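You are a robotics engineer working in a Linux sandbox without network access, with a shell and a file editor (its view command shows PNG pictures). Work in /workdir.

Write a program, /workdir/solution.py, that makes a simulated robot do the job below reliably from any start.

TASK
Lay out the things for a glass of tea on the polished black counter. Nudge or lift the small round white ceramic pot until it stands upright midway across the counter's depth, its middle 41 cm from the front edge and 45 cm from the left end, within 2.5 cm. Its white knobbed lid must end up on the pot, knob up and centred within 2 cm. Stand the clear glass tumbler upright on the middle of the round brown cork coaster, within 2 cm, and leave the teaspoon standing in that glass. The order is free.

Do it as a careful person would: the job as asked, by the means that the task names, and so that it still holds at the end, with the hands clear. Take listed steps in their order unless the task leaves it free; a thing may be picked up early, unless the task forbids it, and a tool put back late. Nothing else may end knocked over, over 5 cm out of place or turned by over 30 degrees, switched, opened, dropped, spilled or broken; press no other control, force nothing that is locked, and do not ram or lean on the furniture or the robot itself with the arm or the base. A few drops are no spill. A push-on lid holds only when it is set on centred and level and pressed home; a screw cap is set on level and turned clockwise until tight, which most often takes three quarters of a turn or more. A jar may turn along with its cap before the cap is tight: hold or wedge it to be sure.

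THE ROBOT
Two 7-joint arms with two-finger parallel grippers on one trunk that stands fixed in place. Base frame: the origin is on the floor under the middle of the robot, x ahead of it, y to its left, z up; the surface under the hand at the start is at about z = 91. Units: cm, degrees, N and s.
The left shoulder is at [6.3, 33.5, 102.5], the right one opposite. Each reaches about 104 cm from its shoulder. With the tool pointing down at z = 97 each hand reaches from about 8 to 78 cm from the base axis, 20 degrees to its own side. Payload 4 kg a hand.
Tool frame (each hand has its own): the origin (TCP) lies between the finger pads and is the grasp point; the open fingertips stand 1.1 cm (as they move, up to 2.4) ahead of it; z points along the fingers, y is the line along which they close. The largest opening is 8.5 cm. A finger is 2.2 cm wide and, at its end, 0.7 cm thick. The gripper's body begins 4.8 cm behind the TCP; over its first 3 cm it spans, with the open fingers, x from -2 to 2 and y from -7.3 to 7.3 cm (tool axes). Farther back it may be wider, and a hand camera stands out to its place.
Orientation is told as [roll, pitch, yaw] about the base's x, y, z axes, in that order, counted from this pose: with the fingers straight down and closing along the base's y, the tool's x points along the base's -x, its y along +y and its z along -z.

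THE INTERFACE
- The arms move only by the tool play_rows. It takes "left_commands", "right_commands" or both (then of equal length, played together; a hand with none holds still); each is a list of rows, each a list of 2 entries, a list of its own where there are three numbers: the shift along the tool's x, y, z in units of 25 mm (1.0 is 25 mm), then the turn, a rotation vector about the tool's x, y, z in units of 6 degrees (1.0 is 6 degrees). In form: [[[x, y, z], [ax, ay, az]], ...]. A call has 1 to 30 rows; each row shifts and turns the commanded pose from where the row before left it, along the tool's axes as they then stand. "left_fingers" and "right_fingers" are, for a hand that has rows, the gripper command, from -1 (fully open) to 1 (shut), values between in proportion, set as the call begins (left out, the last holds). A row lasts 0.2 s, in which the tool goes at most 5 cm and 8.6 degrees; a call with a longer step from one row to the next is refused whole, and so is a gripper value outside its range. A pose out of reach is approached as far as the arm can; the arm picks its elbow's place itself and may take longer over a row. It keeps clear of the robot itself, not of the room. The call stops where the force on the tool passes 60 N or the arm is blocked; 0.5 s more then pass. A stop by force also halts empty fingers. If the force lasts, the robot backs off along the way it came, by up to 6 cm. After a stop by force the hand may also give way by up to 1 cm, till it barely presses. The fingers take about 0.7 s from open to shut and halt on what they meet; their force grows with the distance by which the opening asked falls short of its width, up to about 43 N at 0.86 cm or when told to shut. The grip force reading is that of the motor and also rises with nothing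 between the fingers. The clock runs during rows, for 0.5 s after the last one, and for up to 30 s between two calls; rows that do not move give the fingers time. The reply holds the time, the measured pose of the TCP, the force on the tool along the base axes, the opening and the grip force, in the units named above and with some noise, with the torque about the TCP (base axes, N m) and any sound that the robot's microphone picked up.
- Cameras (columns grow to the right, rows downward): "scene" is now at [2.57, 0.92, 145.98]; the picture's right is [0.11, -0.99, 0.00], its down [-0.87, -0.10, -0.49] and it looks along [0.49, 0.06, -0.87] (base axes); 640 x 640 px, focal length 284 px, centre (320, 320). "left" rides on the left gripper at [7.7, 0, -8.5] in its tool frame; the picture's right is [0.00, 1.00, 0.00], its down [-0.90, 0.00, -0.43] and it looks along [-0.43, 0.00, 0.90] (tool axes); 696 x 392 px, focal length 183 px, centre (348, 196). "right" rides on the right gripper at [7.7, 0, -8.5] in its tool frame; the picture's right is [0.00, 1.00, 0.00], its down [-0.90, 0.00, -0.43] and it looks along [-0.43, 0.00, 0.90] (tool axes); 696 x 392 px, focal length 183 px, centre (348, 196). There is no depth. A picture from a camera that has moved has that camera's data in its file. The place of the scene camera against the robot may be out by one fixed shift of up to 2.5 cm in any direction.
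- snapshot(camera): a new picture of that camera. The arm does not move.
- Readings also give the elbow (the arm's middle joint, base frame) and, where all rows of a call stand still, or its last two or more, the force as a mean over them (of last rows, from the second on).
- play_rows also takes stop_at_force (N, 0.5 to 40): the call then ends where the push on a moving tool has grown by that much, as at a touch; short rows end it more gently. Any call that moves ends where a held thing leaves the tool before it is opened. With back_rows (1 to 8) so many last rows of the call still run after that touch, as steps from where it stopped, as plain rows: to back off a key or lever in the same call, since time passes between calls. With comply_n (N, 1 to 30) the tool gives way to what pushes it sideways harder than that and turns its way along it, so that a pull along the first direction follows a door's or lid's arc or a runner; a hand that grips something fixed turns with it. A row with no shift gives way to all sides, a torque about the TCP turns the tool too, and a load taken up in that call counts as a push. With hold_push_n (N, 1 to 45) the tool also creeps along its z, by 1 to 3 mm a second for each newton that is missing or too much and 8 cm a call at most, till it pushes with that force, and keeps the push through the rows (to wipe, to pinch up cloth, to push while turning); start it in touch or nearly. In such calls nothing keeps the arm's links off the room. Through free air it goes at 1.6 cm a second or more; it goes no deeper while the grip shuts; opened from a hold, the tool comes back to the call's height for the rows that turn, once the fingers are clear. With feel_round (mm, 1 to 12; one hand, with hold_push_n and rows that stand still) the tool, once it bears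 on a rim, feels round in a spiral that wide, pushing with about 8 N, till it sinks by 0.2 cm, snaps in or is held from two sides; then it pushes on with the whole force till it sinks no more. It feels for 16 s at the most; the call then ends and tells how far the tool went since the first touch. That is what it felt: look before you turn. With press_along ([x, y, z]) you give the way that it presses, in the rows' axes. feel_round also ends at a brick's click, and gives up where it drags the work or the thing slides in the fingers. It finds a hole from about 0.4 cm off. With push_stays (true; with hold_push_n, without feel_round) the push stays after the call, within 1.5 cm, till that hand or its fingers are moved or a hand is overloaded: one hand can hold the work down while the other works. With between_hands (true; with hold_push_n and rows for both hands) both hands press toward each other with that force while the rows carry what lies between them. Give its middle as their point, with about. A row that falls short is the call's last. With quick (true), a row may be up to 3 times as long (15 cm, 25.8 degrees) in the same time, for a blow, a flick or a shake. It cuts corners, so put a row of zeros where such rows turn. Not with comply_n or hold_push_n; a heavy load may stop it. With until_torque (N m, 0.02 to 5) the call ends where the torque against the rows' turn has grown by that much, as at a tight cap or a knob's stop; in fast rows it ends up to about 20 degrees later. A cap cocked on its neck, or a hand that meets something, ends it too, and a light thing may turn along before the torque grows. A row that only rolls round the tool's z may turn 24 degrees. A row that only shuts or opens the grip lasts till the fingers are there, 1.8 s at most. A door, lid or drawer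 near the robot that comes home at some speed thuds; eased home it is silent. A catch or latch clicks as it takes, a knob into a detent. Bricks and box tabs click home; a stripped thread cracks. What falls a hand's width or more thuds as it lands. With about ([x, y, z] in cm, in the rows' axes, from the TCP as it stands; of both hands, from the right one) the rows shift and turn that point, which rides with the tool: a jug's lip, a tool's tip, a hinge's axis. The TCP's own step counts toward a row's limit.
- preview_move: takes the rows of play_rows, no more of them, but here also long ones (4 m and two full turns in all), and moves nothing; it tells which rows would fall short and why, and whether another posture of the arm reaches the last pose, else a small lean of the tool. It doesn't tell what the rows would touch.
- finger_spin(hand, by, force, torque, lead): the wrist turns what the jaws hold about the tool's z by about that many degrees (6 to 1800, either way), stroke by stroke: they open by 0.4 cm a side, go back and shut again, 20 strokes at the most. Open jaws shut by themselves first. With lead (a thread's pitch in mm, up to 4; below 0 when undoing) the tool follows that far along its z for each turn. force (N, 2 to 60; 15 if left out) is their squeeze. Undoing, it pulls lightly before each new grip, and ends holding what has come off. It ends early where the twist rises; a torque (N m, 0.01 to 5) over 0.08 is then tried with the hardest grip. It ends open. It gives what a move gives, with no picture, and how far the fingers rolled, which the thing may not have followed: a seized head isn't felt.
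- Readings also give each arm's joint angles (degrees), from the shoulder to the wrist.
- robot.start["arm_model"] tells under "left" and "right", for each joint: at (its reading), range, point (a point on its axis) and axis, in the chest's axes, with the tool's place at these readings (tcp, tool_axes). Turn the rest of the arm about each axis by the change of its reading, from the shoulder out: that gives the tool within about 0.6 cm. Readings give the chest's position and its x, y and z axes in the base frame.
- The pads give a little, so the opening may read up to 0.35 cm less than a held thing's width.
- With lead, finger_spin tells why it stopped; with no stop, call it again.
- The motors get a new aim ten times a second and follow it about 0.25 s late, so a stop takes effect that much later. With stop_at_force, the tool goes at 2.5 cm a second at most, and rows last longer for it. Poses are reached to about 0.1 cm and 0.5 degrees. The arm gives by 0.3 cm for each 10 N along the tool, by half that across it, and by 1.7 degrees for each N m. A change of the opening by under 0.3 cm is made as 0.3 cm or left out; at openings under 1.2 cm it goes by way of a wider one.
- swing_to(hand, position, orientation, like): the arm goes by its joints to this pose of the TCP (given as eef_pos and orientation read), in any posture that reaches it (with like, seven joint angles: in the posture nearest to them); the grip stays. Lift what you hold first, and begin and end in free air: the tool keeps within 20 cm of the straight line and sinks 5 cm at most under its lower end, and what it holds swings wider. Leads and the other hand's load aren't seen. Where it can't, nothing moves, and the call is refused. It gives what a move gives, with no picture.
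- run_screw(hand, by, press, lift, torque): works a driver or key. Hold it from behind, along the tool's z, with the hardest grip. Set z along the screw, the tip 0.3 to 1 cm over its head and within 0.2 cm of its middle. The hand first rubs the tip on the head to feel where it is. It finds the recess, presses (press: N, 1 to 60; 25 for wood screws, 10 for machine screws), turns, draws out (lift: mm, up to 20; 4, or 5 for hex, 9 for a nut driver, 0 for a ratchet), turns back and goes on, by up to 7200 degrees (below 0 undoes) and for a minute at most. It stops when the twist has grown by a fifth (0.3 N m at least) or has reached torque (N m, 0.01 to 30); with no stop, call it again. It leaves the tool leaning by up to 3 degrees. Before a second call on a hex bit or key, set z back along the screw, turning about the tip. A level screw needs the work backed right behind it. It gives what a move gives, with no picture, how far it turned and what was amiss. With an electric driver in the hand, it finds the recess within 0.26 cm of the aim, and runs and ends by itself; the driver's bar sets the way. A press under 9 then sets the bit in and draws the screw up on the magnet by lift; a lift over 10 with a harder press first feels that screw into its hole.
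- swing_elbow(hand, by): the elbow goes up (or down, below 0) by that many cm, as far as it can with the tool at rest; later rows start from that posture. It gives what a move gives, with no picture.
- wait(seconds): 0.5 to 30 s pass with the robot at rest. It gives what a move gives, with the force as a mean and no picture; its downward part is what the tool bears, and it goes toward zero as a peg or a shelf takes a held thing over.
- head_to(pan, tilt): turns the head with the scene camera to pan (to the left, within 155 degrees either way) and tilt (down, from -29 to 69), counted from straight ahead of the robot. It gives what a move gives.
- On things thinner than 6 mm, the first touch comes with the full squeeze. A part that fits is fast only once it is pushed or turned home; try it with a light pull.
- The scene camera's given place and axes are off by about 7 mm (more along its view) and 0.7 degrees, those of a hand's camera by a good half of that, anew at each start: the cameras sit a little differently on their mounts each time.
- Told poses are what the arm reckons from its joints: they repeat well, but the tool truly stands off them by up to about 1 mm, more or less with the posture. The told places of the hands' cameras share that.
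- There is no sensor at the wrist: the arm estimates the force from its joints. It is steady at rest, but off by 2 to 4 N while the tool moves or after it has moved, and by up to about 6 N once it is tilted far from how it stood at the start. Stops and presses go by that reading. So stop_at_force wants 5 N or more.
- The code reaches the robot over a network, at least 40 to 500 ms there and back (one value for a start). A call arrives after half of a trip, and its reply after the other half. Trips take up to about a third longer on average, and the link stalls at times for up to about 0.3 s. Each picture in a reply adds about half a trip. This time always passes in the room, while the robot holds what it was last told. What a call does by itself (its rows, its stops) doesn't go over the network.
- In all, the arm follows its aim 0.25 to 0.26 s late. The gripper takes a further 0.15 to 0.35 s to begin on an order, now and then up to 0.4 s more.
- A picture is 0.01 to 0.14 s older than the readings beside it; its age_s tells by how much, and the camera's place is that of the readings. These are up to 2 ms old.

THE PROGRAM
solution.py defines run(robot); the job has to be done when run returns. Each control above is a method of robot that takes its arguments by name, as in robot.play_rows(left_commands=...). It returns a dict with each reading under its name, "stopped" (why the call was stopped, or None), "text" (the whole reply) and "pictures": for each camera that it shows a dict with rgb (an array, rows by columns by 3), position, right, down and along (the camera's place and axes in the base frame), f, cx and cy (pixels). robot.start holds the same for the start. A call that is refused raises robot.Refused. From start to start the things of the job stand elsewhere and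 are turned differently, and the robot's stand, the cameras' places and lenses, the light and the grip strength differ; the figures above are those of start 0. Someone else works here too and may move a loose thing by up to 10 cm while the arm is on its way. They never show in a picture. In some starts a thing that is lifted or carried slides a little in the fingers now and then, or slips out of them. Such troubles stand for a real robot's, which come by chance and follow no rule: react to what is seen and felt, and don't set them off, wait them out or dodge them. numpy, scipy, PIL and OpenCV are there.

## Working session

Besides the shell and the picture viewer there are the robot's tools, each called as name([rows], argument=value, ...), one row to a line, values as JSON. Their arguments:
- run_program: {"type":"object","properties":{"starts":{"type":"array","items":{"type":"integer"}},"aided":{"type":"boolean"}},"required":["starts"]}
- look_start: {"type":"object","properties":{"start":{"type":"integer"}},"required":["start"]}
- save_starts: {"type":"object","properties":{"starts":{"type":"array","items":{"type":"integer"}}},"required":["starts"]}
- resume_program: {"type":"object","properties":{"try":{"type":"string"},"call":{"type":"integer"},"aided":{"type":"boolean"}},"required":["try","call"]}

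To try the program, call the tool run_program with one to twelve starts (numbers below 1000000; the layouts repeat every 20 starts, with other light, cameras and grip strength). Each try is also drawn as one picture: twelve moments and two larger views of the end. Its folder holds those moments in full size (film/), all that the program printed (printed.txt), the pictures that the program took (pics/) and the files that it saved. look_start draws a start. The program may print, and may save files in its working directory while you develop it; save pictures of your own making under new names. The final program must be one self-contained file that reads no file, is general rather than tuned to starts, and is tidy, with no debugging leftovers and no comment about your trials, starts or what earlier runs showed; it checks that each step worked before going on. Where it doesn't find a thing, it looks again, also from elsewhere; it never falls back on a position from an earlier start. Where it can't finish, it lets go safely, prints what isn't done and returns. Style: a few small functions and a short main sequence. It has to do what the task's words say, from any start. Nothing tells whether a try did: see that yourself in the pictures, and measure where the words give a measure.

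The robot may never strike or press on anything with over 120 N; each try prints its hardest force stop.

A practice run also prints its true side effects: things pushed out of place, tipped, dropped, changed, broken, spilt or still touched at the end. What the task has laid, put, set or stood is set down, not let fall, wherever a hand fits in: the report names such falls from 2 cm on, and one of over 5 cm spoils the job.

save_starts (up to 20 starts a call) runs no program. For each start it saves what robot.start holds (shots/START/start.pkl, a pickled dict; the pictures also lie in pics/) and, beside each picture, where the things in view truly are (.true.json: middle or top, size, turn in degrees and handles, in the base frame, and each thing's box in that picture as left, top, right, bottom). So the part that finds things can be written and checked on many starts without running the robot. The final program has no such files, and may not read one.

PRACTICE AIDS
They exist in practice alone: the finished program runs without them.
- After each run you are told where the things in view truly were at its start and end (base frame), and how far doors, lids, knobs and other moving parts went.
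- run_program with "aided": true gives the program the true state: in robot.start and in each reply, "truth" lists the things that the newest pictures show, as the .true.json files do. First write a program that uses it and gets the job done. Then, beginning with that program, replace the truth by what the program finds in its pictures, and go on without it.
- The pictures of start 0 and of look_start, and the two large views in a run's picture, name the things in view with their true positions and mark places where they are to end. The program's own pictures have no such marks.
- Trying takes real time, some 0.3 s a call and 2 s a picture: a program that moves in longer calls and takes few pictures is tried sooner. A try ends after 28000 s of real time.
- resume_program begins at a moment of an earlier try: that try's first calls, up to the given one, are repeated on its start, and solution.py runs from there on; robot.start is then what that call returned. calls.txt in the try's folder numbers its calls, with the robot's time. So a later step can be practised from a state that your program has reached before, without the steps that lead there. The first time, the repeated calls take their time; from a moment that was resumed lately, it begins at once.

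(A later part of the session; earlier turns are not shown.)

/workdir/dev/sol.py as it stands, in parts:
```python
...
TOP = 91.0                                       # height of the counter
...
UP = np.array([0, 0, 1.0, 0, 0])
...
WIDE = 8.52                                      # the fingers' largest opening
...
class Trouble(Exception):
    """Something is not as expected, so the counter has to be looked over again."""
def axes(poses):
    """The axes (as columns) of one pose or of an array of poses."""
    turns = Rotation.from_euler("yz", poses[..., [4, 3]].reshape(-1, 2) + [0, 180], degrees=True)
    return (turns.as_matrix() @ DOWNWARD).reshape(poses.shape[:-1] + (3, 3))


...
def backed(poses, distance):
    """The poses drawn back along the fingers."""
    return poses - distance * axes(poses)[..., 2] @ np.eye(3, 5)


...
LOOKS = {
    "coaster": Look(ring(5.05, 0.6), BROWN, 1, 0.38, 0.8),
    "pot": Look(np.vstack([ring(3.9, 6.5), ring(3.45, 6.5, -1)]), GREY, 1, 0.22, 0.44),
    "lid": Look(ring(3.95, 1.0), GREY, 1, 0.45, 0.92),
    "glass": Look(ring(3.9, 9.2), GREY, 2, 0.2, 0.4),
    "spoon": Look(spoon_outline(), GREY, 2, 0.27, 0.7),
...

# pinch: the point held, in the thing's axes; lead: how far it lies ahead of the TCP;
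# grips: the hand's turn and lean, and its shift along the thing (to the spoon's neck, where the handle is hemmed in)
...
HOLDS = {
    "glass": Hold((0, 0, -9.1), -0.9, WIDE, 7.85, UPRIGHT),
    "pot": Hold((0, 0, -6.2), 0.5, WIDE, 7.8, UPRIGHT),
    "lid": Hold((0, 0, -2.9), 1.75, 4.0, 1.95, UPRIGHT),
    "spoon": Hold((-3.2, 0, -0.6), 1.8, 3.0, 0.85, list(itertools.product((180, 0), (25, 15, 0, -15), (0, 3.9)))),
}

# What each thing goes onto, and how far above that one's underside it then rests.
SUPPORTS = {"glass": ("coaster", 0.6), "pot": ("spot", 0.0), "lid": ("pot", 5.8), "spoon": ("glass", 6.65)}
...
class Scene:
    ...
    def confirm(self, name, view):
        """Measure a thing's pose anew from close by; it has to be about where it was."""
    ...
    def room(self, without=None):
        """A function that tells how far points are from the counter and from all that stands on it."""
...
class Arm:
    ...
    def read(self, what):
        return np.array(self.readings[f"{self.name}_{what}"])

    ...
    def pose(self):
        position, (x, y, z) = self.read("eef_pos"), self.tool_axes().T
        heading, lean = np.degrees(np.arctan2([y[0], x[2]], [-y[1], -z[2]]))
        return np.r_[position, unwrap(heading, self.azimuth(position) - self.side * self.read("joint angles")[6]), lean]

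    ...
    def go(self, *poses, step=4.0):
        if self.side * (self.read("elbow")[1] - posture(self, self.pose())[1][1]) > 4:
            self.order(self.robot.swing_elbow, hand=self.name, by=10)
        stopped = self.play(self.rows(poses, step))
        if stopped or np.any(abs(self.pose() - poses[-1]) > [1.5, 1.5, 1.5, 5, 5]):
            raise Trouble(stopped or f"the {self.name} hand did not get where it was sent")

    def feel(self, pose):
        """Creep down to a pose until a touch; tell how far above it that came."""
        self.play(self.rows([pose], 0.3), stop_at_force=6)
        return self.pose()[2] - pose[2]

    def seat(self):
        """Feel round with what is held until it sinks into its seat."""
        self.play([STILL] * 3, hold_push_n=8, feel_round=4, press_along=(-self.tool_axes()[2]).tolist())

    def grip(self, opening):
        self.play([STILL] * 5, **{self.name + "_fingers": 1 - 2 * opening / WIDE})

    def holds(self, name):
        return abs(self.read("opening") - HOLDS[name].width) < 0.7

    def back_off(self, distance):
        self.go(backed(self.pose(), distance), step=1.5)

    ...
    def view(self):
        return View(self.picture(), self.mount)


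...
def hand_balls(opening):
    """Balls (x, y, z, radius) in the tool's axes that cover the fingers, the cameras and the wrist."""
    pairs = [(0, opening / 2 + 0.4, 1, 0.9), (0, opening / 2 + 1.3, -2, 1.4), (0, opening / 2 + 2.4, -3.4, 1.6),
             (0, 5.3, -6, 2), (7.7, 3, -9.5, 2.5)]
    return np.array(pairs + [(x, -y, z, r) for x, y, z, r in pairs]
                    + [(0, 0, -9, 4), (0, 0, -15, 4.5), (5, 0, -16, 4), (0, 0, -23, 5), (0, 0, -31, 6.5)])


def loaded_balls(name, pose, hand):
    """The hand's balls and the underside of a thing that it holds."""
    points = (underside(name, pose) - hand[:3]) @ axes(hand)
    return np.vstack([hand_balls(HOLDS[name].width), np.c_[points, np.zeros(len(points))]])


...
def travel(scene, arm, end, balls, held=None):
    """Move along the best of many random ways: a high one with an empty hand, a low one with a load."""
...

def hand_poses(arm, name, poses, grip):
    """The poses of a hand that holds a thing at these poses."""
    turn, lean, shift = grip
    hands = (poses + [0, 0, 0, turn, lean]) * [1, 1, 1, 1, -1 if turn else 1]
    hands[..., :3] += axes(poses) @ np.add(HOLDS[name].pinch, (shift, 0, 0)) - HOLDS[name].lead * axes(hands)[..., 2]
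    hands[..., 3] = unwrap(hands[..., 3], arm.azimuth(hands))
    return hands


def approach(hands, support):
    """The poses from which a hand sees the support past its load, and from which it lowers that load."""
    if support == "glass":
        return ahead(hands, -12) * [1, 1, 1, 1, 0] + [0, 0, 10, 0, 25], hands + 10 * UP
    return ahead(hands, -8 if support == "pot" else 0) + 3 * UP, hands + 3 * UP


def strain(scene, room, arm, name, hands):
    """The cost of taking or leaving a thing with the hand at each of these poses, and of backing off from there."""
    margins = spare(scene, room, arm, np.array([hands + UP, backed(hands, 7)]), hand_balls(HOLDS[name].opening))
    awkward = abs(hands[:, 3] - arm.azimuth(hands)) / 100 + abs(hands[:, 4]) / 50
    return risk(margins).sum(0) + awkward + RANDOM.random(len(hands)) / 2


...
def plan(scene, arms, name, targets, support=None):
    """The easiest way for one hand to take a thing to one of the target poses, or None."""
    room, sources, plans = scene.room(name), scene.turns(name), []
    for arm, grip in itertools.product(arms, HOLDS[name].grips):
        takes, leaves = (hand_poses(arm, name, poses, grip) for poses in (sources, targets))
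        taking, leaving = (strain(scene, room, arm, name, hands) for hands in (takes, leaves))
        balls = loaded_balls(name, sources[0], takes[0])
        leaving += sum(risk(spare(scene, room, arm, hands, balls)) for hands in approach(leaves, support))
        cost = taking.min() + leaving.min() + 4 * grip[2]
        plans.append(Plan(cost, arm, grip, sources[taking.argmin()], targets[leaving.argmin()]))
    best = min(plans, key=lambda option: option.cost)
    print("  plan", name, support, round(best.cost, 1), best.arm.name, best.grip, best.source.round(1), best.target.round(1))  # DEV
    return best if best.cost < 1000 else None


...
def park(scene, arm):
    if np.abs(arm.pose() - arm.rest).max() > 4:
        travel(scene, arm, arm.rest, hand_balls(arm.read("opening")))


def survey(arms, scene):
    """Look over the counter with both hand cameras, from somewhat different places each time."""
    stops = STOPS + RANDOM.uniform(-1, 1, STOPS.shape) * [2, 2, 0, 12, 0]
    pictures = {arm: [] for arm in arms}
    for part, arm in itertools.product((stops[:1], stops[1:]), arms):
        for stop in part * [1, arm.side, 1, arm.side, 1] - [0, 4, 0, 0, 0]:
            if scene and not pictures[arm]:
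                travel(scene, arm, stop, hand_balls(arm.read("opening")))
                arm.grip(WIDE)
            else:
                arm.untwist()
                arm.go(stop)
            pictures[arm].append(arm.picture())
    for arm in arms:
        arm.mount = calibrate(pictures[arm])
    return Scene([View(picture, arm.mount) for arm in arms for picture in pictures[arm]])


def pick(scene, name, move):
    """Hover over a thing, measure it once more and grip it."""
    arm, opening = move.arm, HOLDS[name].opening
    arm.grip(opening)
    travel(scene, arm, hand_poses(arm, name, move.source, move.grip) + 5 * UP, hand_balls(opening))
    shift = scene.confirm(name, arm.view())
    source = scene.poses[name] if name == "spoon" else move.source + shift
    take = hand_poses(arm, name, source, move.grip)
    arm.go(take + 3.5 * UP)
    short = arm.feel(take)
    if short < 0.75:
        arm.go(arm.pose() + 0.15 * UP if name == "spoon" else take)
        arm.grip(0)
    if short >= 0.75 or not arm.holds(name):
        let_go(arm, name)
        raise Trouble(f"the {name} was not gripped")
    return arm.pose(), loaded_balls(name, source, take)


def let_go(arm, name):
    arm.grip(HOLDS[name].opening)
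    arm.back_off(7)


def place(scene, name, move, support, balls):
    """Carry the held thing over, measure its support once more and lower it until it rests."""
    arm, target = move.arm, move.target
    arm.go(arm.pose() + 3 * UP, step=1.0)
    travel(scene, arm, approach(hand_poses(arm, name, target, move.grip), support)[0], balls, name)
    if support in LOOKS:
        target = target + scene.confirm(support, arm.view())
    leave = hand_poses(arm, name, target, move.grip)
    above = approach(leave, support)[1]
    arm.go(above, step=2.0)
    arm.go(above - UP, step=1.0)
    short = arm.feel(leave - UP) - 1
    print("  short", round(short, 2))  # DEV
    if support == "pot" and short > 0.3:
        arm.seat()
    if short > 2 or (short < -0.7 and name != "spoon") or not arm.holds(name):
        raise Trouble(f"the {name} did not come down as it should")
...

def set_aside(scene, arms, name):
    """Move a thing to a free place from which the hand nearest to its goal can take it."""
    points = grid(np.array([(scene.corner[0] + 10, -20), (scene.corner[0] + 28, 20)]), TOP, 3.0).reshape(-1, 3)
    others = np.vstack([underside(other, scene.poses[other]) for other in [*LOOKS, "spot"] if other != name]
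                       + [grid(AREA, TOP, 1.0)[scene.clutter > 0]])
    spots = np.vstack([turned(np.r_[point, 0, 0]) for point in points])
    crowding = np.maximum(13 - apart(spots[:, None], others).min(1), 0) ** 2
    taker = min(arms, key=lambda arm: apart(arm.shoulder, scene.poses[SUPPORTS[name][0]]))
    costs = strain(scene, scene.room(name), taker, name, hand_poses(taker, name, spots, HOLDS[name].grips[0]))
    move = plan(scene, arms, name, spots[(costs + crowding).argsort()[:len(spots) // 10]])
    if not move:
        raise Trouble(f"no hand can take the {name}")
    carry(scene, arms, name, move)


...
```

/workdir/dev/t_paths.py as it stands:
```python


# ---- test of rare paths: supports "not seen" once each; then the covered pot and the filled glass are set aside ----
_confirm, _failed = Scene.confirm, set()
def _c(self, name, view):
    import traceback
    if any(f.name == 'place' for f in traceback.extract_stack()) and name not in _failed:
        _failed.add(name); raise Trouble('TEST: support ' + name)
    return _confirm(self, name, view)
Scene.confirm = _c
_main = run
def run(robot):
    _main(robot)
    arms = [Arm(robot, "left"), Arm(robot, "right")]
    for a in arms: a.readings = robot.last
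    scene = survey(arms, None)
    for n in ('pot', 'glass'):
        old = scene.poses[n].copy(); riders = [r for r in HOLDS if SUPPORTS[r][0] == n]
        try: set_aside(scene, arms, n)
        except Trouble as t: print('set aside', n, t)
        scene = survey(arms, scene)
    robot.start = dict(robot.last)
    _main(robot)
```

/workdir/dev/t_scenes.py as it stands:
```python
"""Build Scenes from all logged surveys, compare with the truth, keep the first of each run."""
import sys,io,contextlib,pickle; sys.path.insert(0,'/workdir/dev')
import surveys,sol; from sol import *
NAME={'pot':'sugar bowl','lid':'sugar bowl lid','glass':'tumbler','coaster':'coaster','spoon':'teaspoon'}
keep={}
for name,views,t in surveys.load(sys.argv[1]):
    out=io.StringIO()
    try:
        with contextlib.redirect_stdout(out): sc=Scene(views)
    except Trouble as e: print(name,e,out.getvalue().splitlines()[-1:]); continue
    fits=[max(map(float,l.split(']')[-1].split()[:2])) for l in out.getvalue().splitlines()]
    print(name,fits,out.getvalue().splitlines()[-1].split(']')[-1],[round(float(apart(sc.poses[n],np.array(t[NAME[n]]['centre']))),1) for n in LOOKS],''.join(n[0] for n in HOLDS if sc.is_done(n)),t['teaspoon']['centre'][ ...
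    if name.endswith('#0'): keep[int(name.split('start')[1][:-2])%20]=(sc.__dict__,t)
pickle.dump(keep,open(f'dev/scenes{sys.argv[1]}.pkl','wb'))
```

```bash
cd /workdir && ls dev && cat mk.sh && cat dev/wrap.py && cat dev/fake.py && cat dev/t_drop.py
```

```text
C.pkl
M6.pkl
arm0.py
base.py
close.pkl
crop.py
data.py
det.py
fake.py
head.py
layouts.py
mc.py
scenes012.pkl
scenes014.pkl
sheet.py
show.sh
sol.py
sol_010.py
sol_012.py
sum.py
surveys.py
sv.py
t_close.py
t_drop.py
t_grip.py
t_ins.py
t_lean.py
t_lean2.py
t_lean3.py
t_paths.py
t_scenes.py
v1.py
vis0.py
vision.py
wrap.py
#!/bin/sh
if [ "$1" = final ]; then grep -v '# DEV$' dev/sol.py > solution.py; else cat dev/sol.py dev/wrap.py > solution.py; fi


# ---- development wrapper ----
import pickle as _pk, sys as _sys, traceback as _tb
class _Spy:
    def __init__(s, r):
        s._r = r; s.start = r.start; s.Refused = r.Refused; s.log = []; s.truth = {}; s.last = dict(r.start); s._note('start', {}, r.start)
    def _note(s, what, k, rep):
        for t in rep.get('truth') or []: s.truth[t['name']] = t
        s.last.update(rep)
        fr = [f for f in _tb.extract_stack()[:-2] if f.filename == _tb.extract_stack()[-1].filename]
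        tag = '>'.join(f.name for f in fr[2:])
        rd = {a: b for a, b in s.last.items() if a not in ('pictures', 'truth', 'arm_model')}
        for c, p in (rep.get('pictures') or {}).items(): s.log.append(dict(tag=tag, cam=c, pic=p, truth=dict(s.truth), rep=rd))
        h = 'left' if 'left_commands' in k or k.get('camera') == 'left' else 'right'
        if what == 'play_rows':
            print(f"  [{rd['clock']:.0f}] {h[0]} {tag} n={len(k[h+'_commands'])} p={rd[h+'_eef_pos']} q3={rd[h+'_joint angles'][2]} q67={rd[h+'_joint angles'][5:]} ely={rd[h+'_elbow'][1]} F={rd[h+'_ft_force']} o={rd[h+'_opening']}", (rep['stopped'] or '')[:110])
        elif what == 'swing_elbow': print('  swing', k['hand'], rep[k['hand'] + '_elbow'])
        elif what == 'swing_to': print('  untwist', k['hand'], k['like'], rep[k['hand'] + '_joint angles'], rep[k['hand'] + '_elbow'], rep['stopped'])
        elif what == 'snapshot':
            print(f"  pic {len(s.log)-1} {h[0]} {tag}", {n[-5:]: (t['centre'], t['tilt']) for n, t in s.truth.items() if n in ('sugar bowl', 'sugar bowl lid', 'tumbler', 'teaspoon', 'coaster') and (t['centre'], t['tilt']) != s.__dict__.setdefault('seen', {}).get(n)})
            s.seen = {n: (t.get('centre'), t.get('tilt')) for n, t in s.truth.items()}
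    def __getattr__(s, what):
        def call(**k):
            rep = getattr(s._r, what)(**k); s._note(what, k, rep); return rep
        return call
_run = run
def run(robot):
    out = _sys.stdout; _sys.stdout = open('out.txt', 'w'); spy = _Spy(robot)
    try: _run(spy)
    finally:
        _sys.stdout.close(); _sys.stdout = out; _pk.dump(spy.log, open('log.pkl', 'wb'))
        print(''.join(l[:150].rstrip() + '\n' for l in open('out.txt') if not l.startswith('  ')), end='')
"""Offline planner test: a kinematic fake of Arm with true poses."""
import sys,io,contextlib; sys.path.insert(0,'/workdir/dev')
import sol; from sol import *
from layouts import truth
NAME={'pot':'sugar bowl','lid':'sugar bowl lid','glass':'tumbler','coaster':'coaster','spoon':'teaspoon'}
class FA(Arm):
    def __init__(s,name):
        class R: start={}
        Arm.__init__(s,R,name); s.p=np.array([38,31*s.side,118,0,0.]); s.o=8.52; s.path=[]
    def pose(s): return s.p.copy()
    def tool_axes(s): return axes(s.p)
    def go(s,*poses,step=4): s.p=poses[-1].copy(); s.path+=list(poses)
    def feel(s,p): s.p=p.copy(); return .6
    def grip(s,o): s.o=o
    def read(s,w): return s.o
    def holds(s,n): return s.o==0
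    def view(s): return None
def scene_of(T):
    sc=Scene.__new__(Scene); top=T['granite counter']['top']; sc.corner=np.array([top[0]-39,top[1]+94.5,91,0,0.])
    sc.poses={n:np.r_[T[NAME[n]]['centre'][:2],91,T[NAME[n]]['yaw'] if n=='spoon' else 0,0] for n in LOOKS}
    g=sc.corner+[41,-45,0,0,0]; sc.poses['spot']=g; P=grid(AREA,91,1.); H=np.zeros(P.shape[:2])
    if 'mortar' in T:
        d=apart(P,np.array(T['mortar']['centre'])); H=np.where(d<9,np.clip(24-2.2*d,6,21),0)
    for off,r in(((14,-23),8.5),((19.5,-42),8),((19,-52),3)): H[apart(P,g+np.r_[off,0,0,0])<r]=30
    H[P[...,0]>g[0]+24]=30
    sc.clutter=H; sc.confirm=lambda n,v:np.zeros(5); return sc
def trial(T,verbose=False):
    sc=scene_of(T); arms=[FA('left'),FA('right')]; out=io.StringIO(); err=None
    with contextlib.redirect_stdout(out):
        try:
            for n in HOLDS: bring(sc,arms,n)
            for a in arms: park(sc,a)
        except Trouble as e: err=e
    L=out.getvalue().splitlines()
    if verbose: print('\n'.join(L))
    ways=[np.array(l[l.rindex('[')+1:-1].split(),float).min() for l in L if l.startswith('  way')]
    return err,[l for l in L if l.startswith('  plan')],ways
if __name__=='__main__':
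  for s in map(int,sys.argv[1:]) if len(sys.argv)>1 else range(20):
    err,P,W=trial(truth(s),len(sys.argv)>1)
    print(s,err,' | '.join(' '.join(p.split('[')[0].split()[1:]) for p in P),np.round(min(W),1) if W else '')
"""Can a spoon that lies anywhere be taken? Best margins for several sets of grips."""
import sys; sys.path.insert(0,'/workdir/dev')
from mc import *
rng=np.random.default_rng(1); arms=[FA('left'),FA('right')]; R=[]
G=list(itertools.product((180,0),(40,25,15,0,-15,-30),(0,3.9,8.1)))
def ok(sc,room):
    out=[]
    for g in G:
        out.append(max(spare(sc,room,a,np.array([h+UP,backed(h,7)]),hand_balls(3. if g[2]<5 else 4.8)).min() for a in arms for h in [hand_poses(a,'spoon',sc.poses['spoon'][None],g)]))
    return np.array(out)>0
for s in range(20):
    sc=real(s); sc.M=np.array(REAL[s][1]['mortar']['centre']); src=sc.poses['spoon'].copy()
    for n in('glass','pot','lid'): sc.poses[n]=sc.poses[SUPPORTS[n][0]]+SUPPORTS[n][1]*UP
    room=sc.room('spoon'); k=0
    for n in ('glass','pot'):
        keep=dict(sc.poses); sc.poses[n]=sc.poses['coaster']*[1,1,0,0,0]+[0,0,91-20,0,0]
        if n=='pot': sc.poses['lid']=sc.poses[n]
        globals()['no'+n]=sc.room('spoon'); sc.poses=keep
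    while k<40:
        p=src+rng.random()*(sc.poses['glass']-src); p=np.r_[p[:2]+rng.normal(size=2)*5,91,rng.uniform(0,360),0]
        u=underside('spoon',p)
        if min(apart(u,sc.poses['glass']).min()-3.6,apart(u,sc.poses['pot']).min()-4,apart(u,sc.M).min()-6,sc.from_edges(u).min()-0)<0: continue
        k+=1; sc.poses['spoon']=p
        R.append([ok(sc,room),ok(sc,noglass if apart(p,sc.poses['glass'])<apart(p,sc.poses['pot']) else nopot)])
R=np.array(R); G=np.array(G)
for leans in((25,15,0,-15),(40,25,15,0,-15,-30)):
    for shifts in((0,),(0,3.9),(0,8.1),(0,3.9,8.1)):
        m=np.isin(G[:,1],leans)&np.isin(G[:,2],shifts); print(leans,shifts,'fail',1-R[:,0,m].any(1).mean().round(3),'with neighbour moved',1-R[:,:,m].any((1,2)).mean().round(3))
```

```bash
cd /workdir && sed -n 285,400p dev/sol.py
```

```text
    def find(self, name, views):
        """Look for a thing all over the counter and on what it belongs on."""
        box = self.corner[:2] + [(0, -120), (54, 0)]
        headings = range(0, 360, 4) if name == "spoon" else (0,)
        taken = [pose for other, pose in self.poses.items() if other != "coaster" or name != "glass"]
        options = [search(look, views, box, TOP, headings, taken=taken)
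                   for look in [LOOKS[name]] + [COVERED_POT] * (name == "pot")]
        if name == "spoon":
            options.append(leaning_spoon(views, self.poses["glass"]))
        elif name == "glass" or name == "lid" and self.covered:
            below, rise = self.poses[SUPPORTS[name][0]], SUPPORTS[name][1]
            pose, fit = search(LOOKS[name], views, around(below, 2.5), below[2] + rise)
            options.append((pose, 1.25 * fit))
        pose, fit = max(options, key=lambda option: option[1])
        print("  find", name, pose.round(2), *(round(float(o[1]), 2) for o in options), *[round(float(search(POT_MOUTH, views, around(pose, 0.3), TOP)[1]), 2)] * (name == "pot"))  # DEV
        if fit < 1:
            raise Trouble(f"the {name} was not found")
        if name == "pot":
            self.covered = search(POT_MOUTH, views, around(pose, 0.3), TOP)[1] < 1
        return pose

    def confirm(self, name, view):
        """Measure a thing's pose anew from close by; it has to be about where it was."""
        old = self.poses[name]
        turns = np.arange(-12, 13) if name == "spoon" else np.zeros(1)
        look = COVERED_POT if name == "pot" and self.is_done("lid") else LOOKS[name]
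        new, fit = search(look, [view], around(old, 1.3), old[2], old[3] + turns, 0.1)
        print("  confirm", name, new.round(2), (new - old).round(2), round(float(fit), 2))  # DEV
        if fit < 1:
            raise Trouble(f"the {name} is not seen where it should be")
        self.poses[name] = new
        return (new - old) * [1, 1, 0, 0, 0]

    def is_done(self, name):
        support, rise = SUPPORTS[name]
        pose, below = self.poses[name], self.poses[support]
        return apart(pose, below) < 1.6 and abs(pose[2] - below[2] - rise) < 0.1

    def is_in_way(self, name, support):
        pose = self.poses[name]
        return pose[2] == TOP and apart(underside(name, pose), self.poses[support]).min() < 5.5

    def turns(self, name):
        """A thing's pose with each heading along which a hand may take it."""
        if name == "glass" and self.is_done("spoon"):
            return turned(self.poses[name], self.poses["spoon"][3] + np.array([0, 180]))
        return self.poses[name][None] if name == "spoon" else turned(self.poses[name])

    def from_edges(self, points):
        """How far points lie behind the counter's front edge and from the wall at its left end."""
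        return (points - self.corner[:3]) @ axes(self.corner)[:, :2]

    def stamp(self, name):
        """A height map of one thing."""
        pose, heights = self.poses[name], np.zeros(np.diff(AREA, axis=0)[0].astype(int))
        cells = np.int32(np.round(underside(name, pose)[:, :2] - AREA[0]))
        top = pose[2] - TOP + (7.5 if name == "spoon" and pose[2] > TOP else HEIGHTS[name])
        return cv2.fillConvexPoly(heights, cv2.convexHull(cells[:, ::-1].copy()), top)

    def room(self, without=None):
        """A function that tells how far points are from the counter and from all that stands on it."""
        away = [without] + [name for name in HOLDS if SUPPORTS[name][0] == without and self.is_done(name)]
        heights = np.max([self.clutter] + [self.stamp(name) for name in LOOKS if name not in away], 0)
        field = ndimage.distance_transform_edt(np.arange(45) > heights[..., None] + 0.5)
        return lambda points: ndimage.map_coordinates(
            field, np.moveaxis(points - np.r_[AREA[0], TOP], -1, 0), order=1, mode="nearest")


# ------------------------------------------------------------------ the arms

class Arm:
    """One arm with its gripper and camera."""

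    def __init__(self, robot, name):
        self.robot, self.name, self.readings = robot, name, robot.start
        self.side = 1 if name == "left" else -1
        self.shoulder = np.array([6.3, 33.5 * self.side, 102.5])
        self.rest = np.array([38.0, 33, 118, 0, 0] if name == "left" else [32.0, -62, 118, -30, 0])
        self.mount = None

    def read(self, what):
        return np.array(self.readings[f"{self.name}_{what}"])

    def azimuth(self, poses):
        return np.degrees(np.arctan2(poses[..., 1] - self.shoulder[1], poses[..., 0] - self.shoulder[0]))

    def tool_axes(self):
        return Rotation.from_euler("xyz", self.read("orientation"), degrees=True).as_matrix() @ DOWNWARD

    def pose(self):
        position, (x, y, z) = self.read("eef_pos"), self.tool_axes().T
        heading, lean = np.degrees(np.arctan2([y[0], x[2]], [-y[1], -z[2]]))
        return np.r_[position, unwrap(heading, self.azimuth(position) - self.side * self.read("joint angles")[6]), lean]

    def order(self, control, **options):
        """Give the robot an order; tell why it was stopped, if so."""
        try:
            self.readings = control(**options)
        except self.robot.Refused as refusal:
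            raise Trouble(refusal) from None
        return self.readings["stopped"]

    def play(self, rows, **options):
        for first in range(0, len(rows), 30):
            stopped = self.order(self.robot.play_rows, **{self.name + "_commands": rows[first:first + 30]}, **options)
            if stopped:
                return stopped

    def untwist(self):
        """Turn the upper arm back about its own axis, in free air: twisted, it lets the elbow swing far out."""
        turn, tilt, twist, elbow, _, bend, roll = self.read("joint angles").tolist()
        if abs(twist) > 25:
            position, orientation = self.read("eef_pos").tolist(), self.read("orientation").tolist()
            self.order(self.robot.swing_to, hand=self.name, position=position, orientation=orientation,
                       like=[turn - twist, tilt, 0, elbow, 0, bend, roll])
```

```bash
cd /workdir && cat dev/mc.py; grep -n HOLDS dev/*.py | grep -v '^dev/sol'; cat dev/sum.py; cat dev/show.sh; cat dev/sheet.py
```

```text
"""Offline planner test with one thing shifted just before it is taken."""
import sys; sys.path.insert(0,'/workdir/dev')
from fake import *
import fake,pickle,copy
REAL={**pickle.load(open('dev/scenes012.pkl','rb')),**pickle.load(open('dev/scenes014.pkl','rb'))}
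def real(s):
    sc=Scene.__new__(Scene); sc.__dict__=copy.deepcopy(REAL[s][0]); sc.confirm=lambda n,v:np.zeros(5); return sc
def clear(sc,n,p,gap):
    u=np.vstack([underside(n,p),p[None,:3]])
    e=sc.from_edges(u)
    if e[:,0].min()<1 or e[:,1].min()<1: return False
    if apart(u,sc.M).min()<6.5+gap or apart(u,sc.M+[2,11.5,0]).min()<3+gap or e[:,0].max()>47: return False
    for o in LOOKS:
        if o==n: continue
        v=underside(o,sc.poses[o])
        if apart(u[:,None],v).min()<gap or (o!='spoon' and apart(u,sc.poses[o]).min()<5): return False
    return True
def one(s,seed,verbose=False):
    rng=np.random.default_rng(seed); sc=real(s); M=np.array(REAL[s][1]['mortar']['centre']); sc.M=M; arms=[FA('left'),FA('right')]; out=io.StringIO(); errs=[]
    who=list(HOLDS)[rng.choice(4,p=[.2,.2,.2,.4])]; moved=False; info=''
    sol.RANDOM=np.random.default_rng(seed)
    with contextlib.redirect_stdout(out):
      for rnd in range(4):
        try:
            for n in HOLDS:
                if sc.is_done(n): continue
                if n==who and not moved:
                    moved=True
                    for _ in range(100):
                        a=rng.uniform(0,6.28); p=sc.poses[n]+np.r_[np.cos(a),np.sin(a),0,0,0]*rng.uniform(4,10)+[0,0,0,rng.uniform(-30,30),0]
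                        if clear(sc,n,p,1.0): break
                    else: p=sc.poses[n]
                    sc.poses[n]=p; info=f"{n} {p.round(0)} "+' '.join(f"{o}:{apart(underside(n,p)[:,None],underside(o,sc.poses[o])).min():.0f}" for o in LOOKS if o!=n)+f" mortar:{apart(underside(n,p),M).min()-6.5:.0f} edges {sc.from_edges(p[:3]).round()}"
                bring(sc,arms,n)
            if all(sc.is_done(n) for n in ('glass','pot','lid')) and sc.poses['spoon'][2]>95: break
        except Trouble as e:
            errs.append(str(e))
            for a in arms: a.p=np.array([38,27*a.side,118,0,0.]); a.o=8.52
      else: errs.append('FAIL')
    if verbose: print(out.getvalue())
    return info,errs,out.getvalue().count(' None ')
if __name__=='__main__':
    a,b=map(int,sys.argv[1:3])
    for k in range(a,b):
        info,errs,n=one(k%20,k,b-a==1)
        if errs or b-a==1: print(k,k%20,info,n,errs,flush=True)
dev/fake.py:31:            for n in HOLDS: bring(sc,arms,n)
dev/mc.py:20:    who=list(HOLDS)[rng.choice(4,p=[.2,.2,.2,.4])]; moved=False; info=''
dev/mc.py:25:            for n in HOLDS:
dev/t_grip.py:9:        HOLDS["spoon"] = Hold(v[0], 1.8, 3.0, 0.8, [(180, v[1]), (0, -v[1])])
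dev/t_ins.py:10:        for grip in HOLDS['spoon'].grips:
dev/t_paths.py:18:        old = scene.poses[n].copy(); riders = [r for r in HOLDS if SUPPORTS[r][0] == n]
dev/t_scenes.py:12:    print(name,fits,out.getvalue().splitlines()[-1].split(']')[-1],[round(float(apart(sc.poses[n],np.array(t[NAME[n]]['centre']))),1) for n in LOOKS],''.join(n[0] for n in HOLDS if sc.is_done(n)),t['teaspoon']['centre'][2],flush=True)
"""Summary of the logs of a batch."""
import sys,glob,re,pickle,numpy as np
for d in sorted(glob.glob(f'/workdir/runs/{sys.argv[1]}_start*'),key=lambda d:int(d.split('start')[1])):
    L=open(d+'/out.txt').read().splitlines(); f=lambda p:[l for l in L if l.startswith('  '+p)]
    el=max(float(re.search(r'ely=(\S+)',l)[1]) for l in L if 'ely=' in l)
    fit=lambda n,pre:[[float(x) for x in l.split(']')[-1].split()] for l in f(pre+' '+n)]
    names=('coaster','pot','lid','glass','spoon')
    print(d.split('/')[-1],'elbow',el,'swings',len(f('swing')),'short',*[float(l.split()[1]) for l in f('short')],'|',*[''.join(l.split('[')[0].split()[4:]) for l in f('plan spoon')])
    best=lambda n:min(max(v[:2]) for v in fit(n,'find'))
    print('    find',*[f"{n[0]}{best(n)}" for n in names if fit(n,'find')],'| spoon',*[f"{a}/{b}" for a,b in fit('spoon','find')][-3:],'| conf',*[f"{n[0]}{min(fit(n,'confirm'))[0]}" for n in names if fit(n,'confirm')])
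#!/bin/sh
# show.sh dir : log without survey moves
grep -v 'survey>go\|>grip>' $1/out.txt | grep -v "survey>picture {}" | sed 's/bring>carry>//; s/>play//; s/>view>picture//; s/stopped in row/ST/; s/: the force on the tool changed.*//; s/  */ /g; s/run>//' | cut -c1-${2:-190}
"""sheet.py run:i run:i ...  (run like 010_start40)"""
import pickle,sys,numpy as np,cv2
ims=[];C={}
for a in sys.argv[1:]:
    r,i=a.split(':'); i=int(i)
    L=C.setdefault(r,None) or pickle.load(open(f'/workdir/runs/{r}/log.pkl','rb')); C[r]=L
    im=L[i]['pic']['rgb'][:,:,::-1].copy()
    if im.shape[0]!=392: im=cv2.resize(im,(696,392))
    cv2.putText(im,f"{a} {L[i]['tag']}",(5,385),0,.6,(0,0,255),2); ims.append(im)
if len(ims)%2: ims.append(ims[0]*0)
cv2.imwrite('/workdir/pics/sheet.png',np.vstack([np.hstack(ims[i:i+2]) for i in range(0,len(ims),2)]))
```

```bash
cd /workdir && cp dev/sol.py dev/sol_019.py && python3 - <<'E'
import re
s=open('dev/sol.py').read()
def rep(a,b,n=1):
    global s
    assert s.count(a)==n,(a,s.count(a))
    s=s.replace(a,b)
i=s.index('# pinch: the point held'); j=s.index('# What each thing goes onto')
s=s[:i]+'''# pinch: the point held, in the thing's axes; lead: how far it lies ahead of the TCP; opening, width: the fingers'
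# gap before and while they hold; cost: how much the grip is shunned; turn, lean: the hand's pose against the thing's
Grip = namedtuple("Grip", "pinch lead opening width cost turn lean")
UPRIGHT = list(itertools.product([0], [0, 10, 20, 30]))
LENGTHWISE = list(itertools.product([180, 0], [25, 15, 0, -15]))
GRIPS = {
    "glass": [Grip((0, 0, -9.1), -0.9, WIDE, 7.85, 0, *way) for way in UPRIGHT],
    "pot": [Grip((0, 0, -6.2), 0.5, WIDE, 7.8, 0, *way) for way in UPRIGHT],
    "lid": [Grip((0, 0, -2.9), 1.75, 4.0, 1.95, 0, *way) for way in UPRIGHT],
    "spoon": [Grip((-3.2, 0, -0.6), 1.8, 3.0, 0.85, 0, *way) for way in LENGTHWISE]    # by the handle
           + [Grip((4.9, 0, -0.6), 1.8, 4.8, 3.2, 20, *way) for way in LENGTHWISE],    # by the bowl, if hemmed in
}

'''+s[j:]
rep('''    def holds(self, name):
        return abs(self.read("opening") - HOLDS[name].width) < 0.7
''','''    def holds(self, grip):
        return abs(self.read("opening") - grip.width) < 0.7
''')
rep('''    def grip(self, opening):
''','''    def fingers(self, opening):
''')
s=s.replace('arm.grip(','arm.fingers(')
rep('def loaded_balls(name, pose, hand):','def loaded_balls(name, pose, hand, grip):')
rep('hand_balls(HOLDS[name].width)','hand_balls(grip.width)')
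rep('''def hand_poses(arm, name, poses, grip):
    """The poses of a hand that holds a thing at these poses."""
    turn, lean, shift = grip
    hands = (poses + [0, 0, 0, turn, lean]) * [1, 1, 1, 1, -1 if turn else 1]
    hands[..., :3] += axes(poses) @ np.add(HOLDS[name].pinch, (shift, 0, 0)) - HOLDS[name].lead * axes(hands)[..., 2]
''','''def hand_poses(arm, grip, poses):
    """The poses of a hand that holds a thing at these poses."""
    hands = (poses + [0, 0, 0, grip.turn, grip.lean]) * [1, 1, 1, 1, -1 if grip.turn else 1]
    hands[..., :3] += axes(poses) @ grip.pinch - grip.lead * axes(hands)[..., 2]
''')
rep('def strain(scene, room, arm, name, hands):','def strain(scene, room, arm, grip, hands):')
rep('backed(hands, 7)]), hand_balls(HOLDS[name].opening))','backed(hands, 7)]), hand_balls(grip.opening))')
rep('itertools.product(arms, HOLDS[name].grips)','itertools.product(arms, GRIPS[name])')
rep('hand_poses(arm, name, poses, grip) for','hand_poses(arm, grip, poses) for')
rep('strain(scene, room, arm, name, hands) for','strain(scene, room, arm, grip, hands) for')
rep('loaded_balls(name, sources[0], takes[0])','loaded_balls(name, sources[0], takes[0], grip)')
rep('+ 4 * grip[2]','+ grip.cost')
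rep('best.arm.name, best.grip,','best.arm.name, best.grip[4:],')
i=s.index('def pick('); j=s.index('def set_aside')
s=s[:i]+'''def pick(scene, name, move):
    """Hover over a thing, measure it once more and grip it."""
    arm, grip = move.arm, move.grip
    arm.fingers(grip.opening)
    travel(scene, arm, hand_poses(arm, grip, move.source) + 5 * UP, hand_balls(grip.opening))
    shift = scene.confirm(name, arm.view())
    source = scene.poses[name] if name == "spoon" else move.source + shift
    take = hand_poses(arm, grip, source)
    arm.go(take + 3.5 * UP)
    reached = arm.feel(take) < (1.4 if name == "spoon" else 0.75)
    if reached:
        arm.go(arm.pose() + 0.15 * UP if name == "spoon" else take)
        arm.fingers(0)
    if not reached or not arm.holds(grip):
        let_go(arm, grip)
        raise Trouble(f"the {name} was not gripped")
    return arm.pose(), loaded_balls(name, source, take, grip)


def let_go(arm, grip):
    arm.fingers(grip.opening)
    arm.back_off(7)


def place(scene, name, move, support, balls):
    """Carry the held thing over, measure its support once more and lower it until it rests."""
    arm, grip, target = move.arm, move.grip, move.target
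    arm.go(arm.pose() + 3 * UP, step=1.0)
    travel(scene, arm, approach(hand_poses(arm, grip, target), support)[0], balls, name)
    if support in LOOKS:
        target = target + scene.confirm(support, arm.view())
    leave = hand_poses(arm, grip, target)
    above = approach(leave, support)[1]
    arm.go(above, step=2.0)
    arm.go(above - UP, step=1.0)
    short = arm.feel(leave - UP) - 1
    print("  short", round(short, 2))  # DEV
    if support == "pot" and short > 0.3:
        arm.seat()
    if short > 2 or (short < -0.7 and name != "spoon") or not arm.holds(grip):
        raise Trouble(f"the {name} did not come down as it should")
    scene.poses[name] = target


def give_up_load(scene, name, move, take, balls):
    """After trouble on the way: set the thing down where it was, or else where it is, or rise clear if it is lost."""
    arm, grip = move.arm, move.grip
    try:
        if arm.holds(grip):
            arm.go(arm.pose() + UP * (10.5 if name == "spoon" and arm.pose()[2] < TOP + 18 else 2), step=1.0)
            travel(scene, arm, take + 3 * UP, balls, name)
    finally:
        if arm.holds(grip):
            arm.feel(arm.pose() + UP * (take[2] - 1 - arm.pose()[2]))
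        else:
            arm.back_off(4)
        let_go(arm, grip)


def carry(scene, arms, name, move, support=None):
    """Take a thing to its target and see that it is there."""
    for arm in arms:
        if arm is not move.arm:
            park(scene, arm)
    take, balls = pick(scene, name, move)
    try:
        place(scene, name, move, support, balls)
    except Trouble:
        give_up_load(scene, name, move, take, balls)
        raise
    let_go(move.arm, move.grip)
    if support != "glass":
        scene.confirm(name, move.arm.view())


'''+s[j:]
rep('''    costs = strain(scene, scene.room(name), taker, name, hand_poses(taker, name, spots, HOLDS[name].grips[0]))
''','''    grip = GRIPS[name][0]
    costs = strain(scene, scene.room(name), taker, grip, hand_poses(taker, grip, spots))
''')
s=s.replace('HOLDS','GRIPS')
open('dev/sol.py','w').write(s)
E
sed -i 's/HOLDS/GRIPS/g; s/def grip(s,o)/def fingers(s,o)/' dev/fake.py dev/mc.py dev/t_scenes.py dev/t_paths.py; sed -i 's/>grip>/>fingers>/' dev/show.sh; awk 'length>120 && !/# DEV$/' dev/sol.py; time python3 dev/fake.py; ./mk.sh
```

```text
0 None glass coaster 1.4 right (0, 0, 0) | pot spot 5.4 left (0, 0, 0) | lid pot 15.6 left (0, 0, 10) | spoon glass 12.0 right (0, 180, 15) 0.8
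1 None glass coaster 1.1 right (0, 0, 0) | pot spot 1.0 left (0, 0, 10) | lid pot 14.2 left (0, 0, 10) | spoon glass 14.9 left (0, 180, 15) 1.0
2 None glass coaster 1.6 right (0, 0, 10) | pot spot 1.3 left (0, 0, 20) | lid pot 15.2 left (0, 0, 20) | spoon glass 14.2 left (0, 180, 15) 0.8
3 None glass coaster 1.3 right (0, 0, 0) | pot spot 0.6 left (0, 0, 10) | lid pot 14.0 left (0, 0, 10) | spoon glass 11.9 left (0, 180, 15) 1.0
4 None glass coaster 1.5 right (0, 0, 10) | pot spot 0.7 left (0, 0, 10) | lid pot 14.1 left (0, 0, 10) | spoon glass 1050.7 left (20, 180, 15) | spoon None 6.2 left (0, 0, 0) | spoon glass 12.3 right (0, 180, 25) 1.0
5 None glass coaster 1.2 right (0, 0, 0) | pot spot 0.8 left (0, 0, 10) | lid pot 14.1 left (0, 0, 20) | spoon glass 10.9 left (0, 180, 15) 1.0
6 None glass coaster 1.2 right (0, 0, 0) | pot spot 1.1 left (0, 0, 10) | lid pot 14.4 left (0, 0, 20) | spoon glass 12.1 left (0, 180, 15) 1.0
7 None glass coaster 1.3 right (0, 0, 0) | pot spot 0.8 left (0, 0, 10) | lid pot 14.1 left (0, 0, 10) | spoon glass 1034.2 left (0, 180, 15) | spoon None 6.8 left (0, 180, 0) | spoon glass 13.7 right (0, 180, 25) 1.0
8 None glass coaster 1.3 right (0, 0, 0) | pot spot 0.6 left (0, 0, 0) | lid pot 13.8 left (0, 0, 10) | spoon glass 11.9 left (0, 180, 15) 1.0
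9 None glass coaster 1.4 right (0, 0, 0) | pot spot 0.9 left (0, 0, 10) | lid pot 14.7 left (0, 0, 20) | spoon glass 20.4 left (0, 180, 25) 0.5
10 None glass coaster 1.4 right (0, 0, 0) | pot spot 1.3 left (0, 0, 20) | lid pot 14.6 left (0, 0, 20) | spoon glass 19.9 left (0, 180, 15) 1.0
11 None glass coaster 1.1 right (0, 0, 0) | pot spot 0.7 left (0, 0, 10) | lid pot 14.1 left (0, 0, 20) | spoon glass 10.8 left (0, 180, 15) 1.0
12 None glass coaster 1.4 right (0, 0, 10) | pot spot 1.7 left (0, 0, 30) | lid pot 15.6 left (0, 0, 30) | spoon glass 2071.4 left (20, 180, 15) | spoon None 6.6 left (0, 0, -15) | spoon glass 11.8 right (0, 180, 25) 1.0
13 None glass coaster 1.1 right (0, 0, 0) | pot spot 3.9 left (0, 0, 20) | lid pot 15.7 left (0, 0, 20) | spoon glass 12.0 left (0, 180, 15) 0.8
14 None glass coaster 2.3 right (0, 0, 30) | pot spot 1.5 left (0, 0, 20) | lid pot 14.0 left (0, 0, 20) | spoon glass 2124.1 left (20, 180, 15) | spoon None 5.7 left (0, 180, 0) | spoon glass 11.8 right (0, 180, 25) 1.0
15 None glass coaster 1.4 right (0, 0, 0) | pot spot 1.3 left (0, 0, 20) | lid pot 14.2 left (0, 0, 20) | spoon glass 11.8 left (0, 180, 25) 1.0
16 None glass coaster 1.2 right (0, 0, 0) | pot spot 1.3 left (0, 0, 20) | lid pot 14.4 left (0, 0, 20) | spoon glass 1021.3 left (0, 180, 25) | spoon None 5.7 left (0, 0, 0) | spoon glass 11.6 right (0, 180, 15) 1.0
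17 None glass coaster 1.0 right (0, 0, 0) | pot spot 0.8 left (0, 0, 10) | lid pot 14.7 left (0, 0, 20) | spoon glass 13.1 left (0, 180, 25) 1.0
18 None glass coaster 1.2 right (0, 0, 0) | pot spot 0.8 left (0, 0, 10) | lid pot 13.9 left (0, 0, 10) | spoon glass 2123.8 left (0, 180, 15) | spoon None 4.8 left (0, 0, 0) | spoon glass 11.7 right (0, 180, 15) 0.5
19 None glass coaster 1.3 right (0, 0, 0) | pot spot 1.1 left (0, 0, 10) | lid pot 13.9 left (0, 0, 10) | spoon glass 15.2 left (0, 180, 25) 1.0
real	1m0.638s
user	0m56.701s
sys	0m3.902s
```

resume_program(try="017_start87", call=110, aided=true)

```text
start 87: the program ran to its end; ended at 415 s after 96 calls; force stops 0; side effects: none; picture: runs/020_start87/film.png
truly, at the start (base frame, cm): sugar bowl middle [51.5, 14.2, 94.2], turned -17.0 degrees; granite counter top [62.0, -40.0, 91.0], turned -90.0 degrees; sugar bowl lid middle [28.1, 15.6, 92.8], turned -179.0 degrees; tumbler middle [35.5, -12.9, 95.6], turned -120.0 degrees; coaster middle [33.2, -28.5, 91.3], turned -35.0 degrees; teaspoon middle [29.7, 35.1, 91.8], turned -149.0 degrees; glass top [35.5, -12.9, 92.2], turned -120.0 degrees; grinder dial middle [70.2, -16.9, 98.2], turned to 0.0 degrees (shut 0.0, open 144.0); mortar middle [49.2, 36.0, 95.5], turned -90.0 degrees; grinder jar middle [76.9, -11.1, 110.9], turned 115.0 degrees; grinder jar lid middle [77.9, -13.3, 117.2], turned 115.0 degrees; mixer grinder middle [77.9, -13.3, 98.8], turned -65.0 degrees; kettle switch middle [74.3, -34.8, 94.8], turned to 0.0 degrees (shut 0.0, open 14.0); pestle middle [51.2, 47.5, 92.9], turned -2.0 degrees; top drawer middle [47.2, 24.0, 77.9], slid to 0.0 (shut 0.0, open 47.5)
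truly, at the end (base frame, cm): sugar bowl middle [64.3, 9.5, 94.2], turned -32.0 degrees; granite counter top [62.0, -40.0, 91.0], turned -90.0 degrees; sugar bowl lid middle [64.3, 9.5, 98.6], turned -164.0 degrees; tumbler middle [33.1, -28.5, 96.2], turned -136.0 degrees; coaster middle [33.2, -28.5, 91.3], turned -35.0 degrees; teaspoon middle [33.6, -26.9, 98.6], turned -107.0 degrees; glass top [33.1, -28.5, 92.8], turned -136.0 degrees; mortar middle [49.2, 36.0, 95.5], turned -90.0 degrees; pestle middle [51.2, 47.5, 92.9], turned -2.0 degrees; top drawer middle [47.2, 24.0, 77.9], slid to 0.0 (shut 0.0, open 47.5); grinder dial middle [70.2, -16.9, 98.2], turned to 0.0 degrees (shut 0.0, open 144.0); kettle switch middle [74.3, -34.8, 94.8], turned to 0.0 degrees (shut 0.0, open 14.0); grinder jar lid middle [77.9, -13.3, 117.2], turned 115.0 degrees
truly, parts that move: grinder dial turns from 0 (shut) to 144 (open) degrees: 0 at the start, 0 to 0 on the way, 0 at the end; kettle switch turns from 0 (shut) to 14 (open) degrees: 0 at the start, 0 to 0 on the way, 0 at the end; top drawer slides from 0 (shut) to 475 (open) mm: 0 at the start, 0 to 0 on the way, 0 at the end; second drawer slides from 0 (shut) to 475 (open) mm: 0 at the start, 0 to 0 on the way, 0 at the end; kettle lid turns from 0 (shut) to 82 (open) degrees: -0 at the start, -0 to -0 on the way, -0 at the end
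Looking again: stopped in row 7 (right hand): the held thing left the tool; the commanded pose is now the measured one
All is laid out.
```

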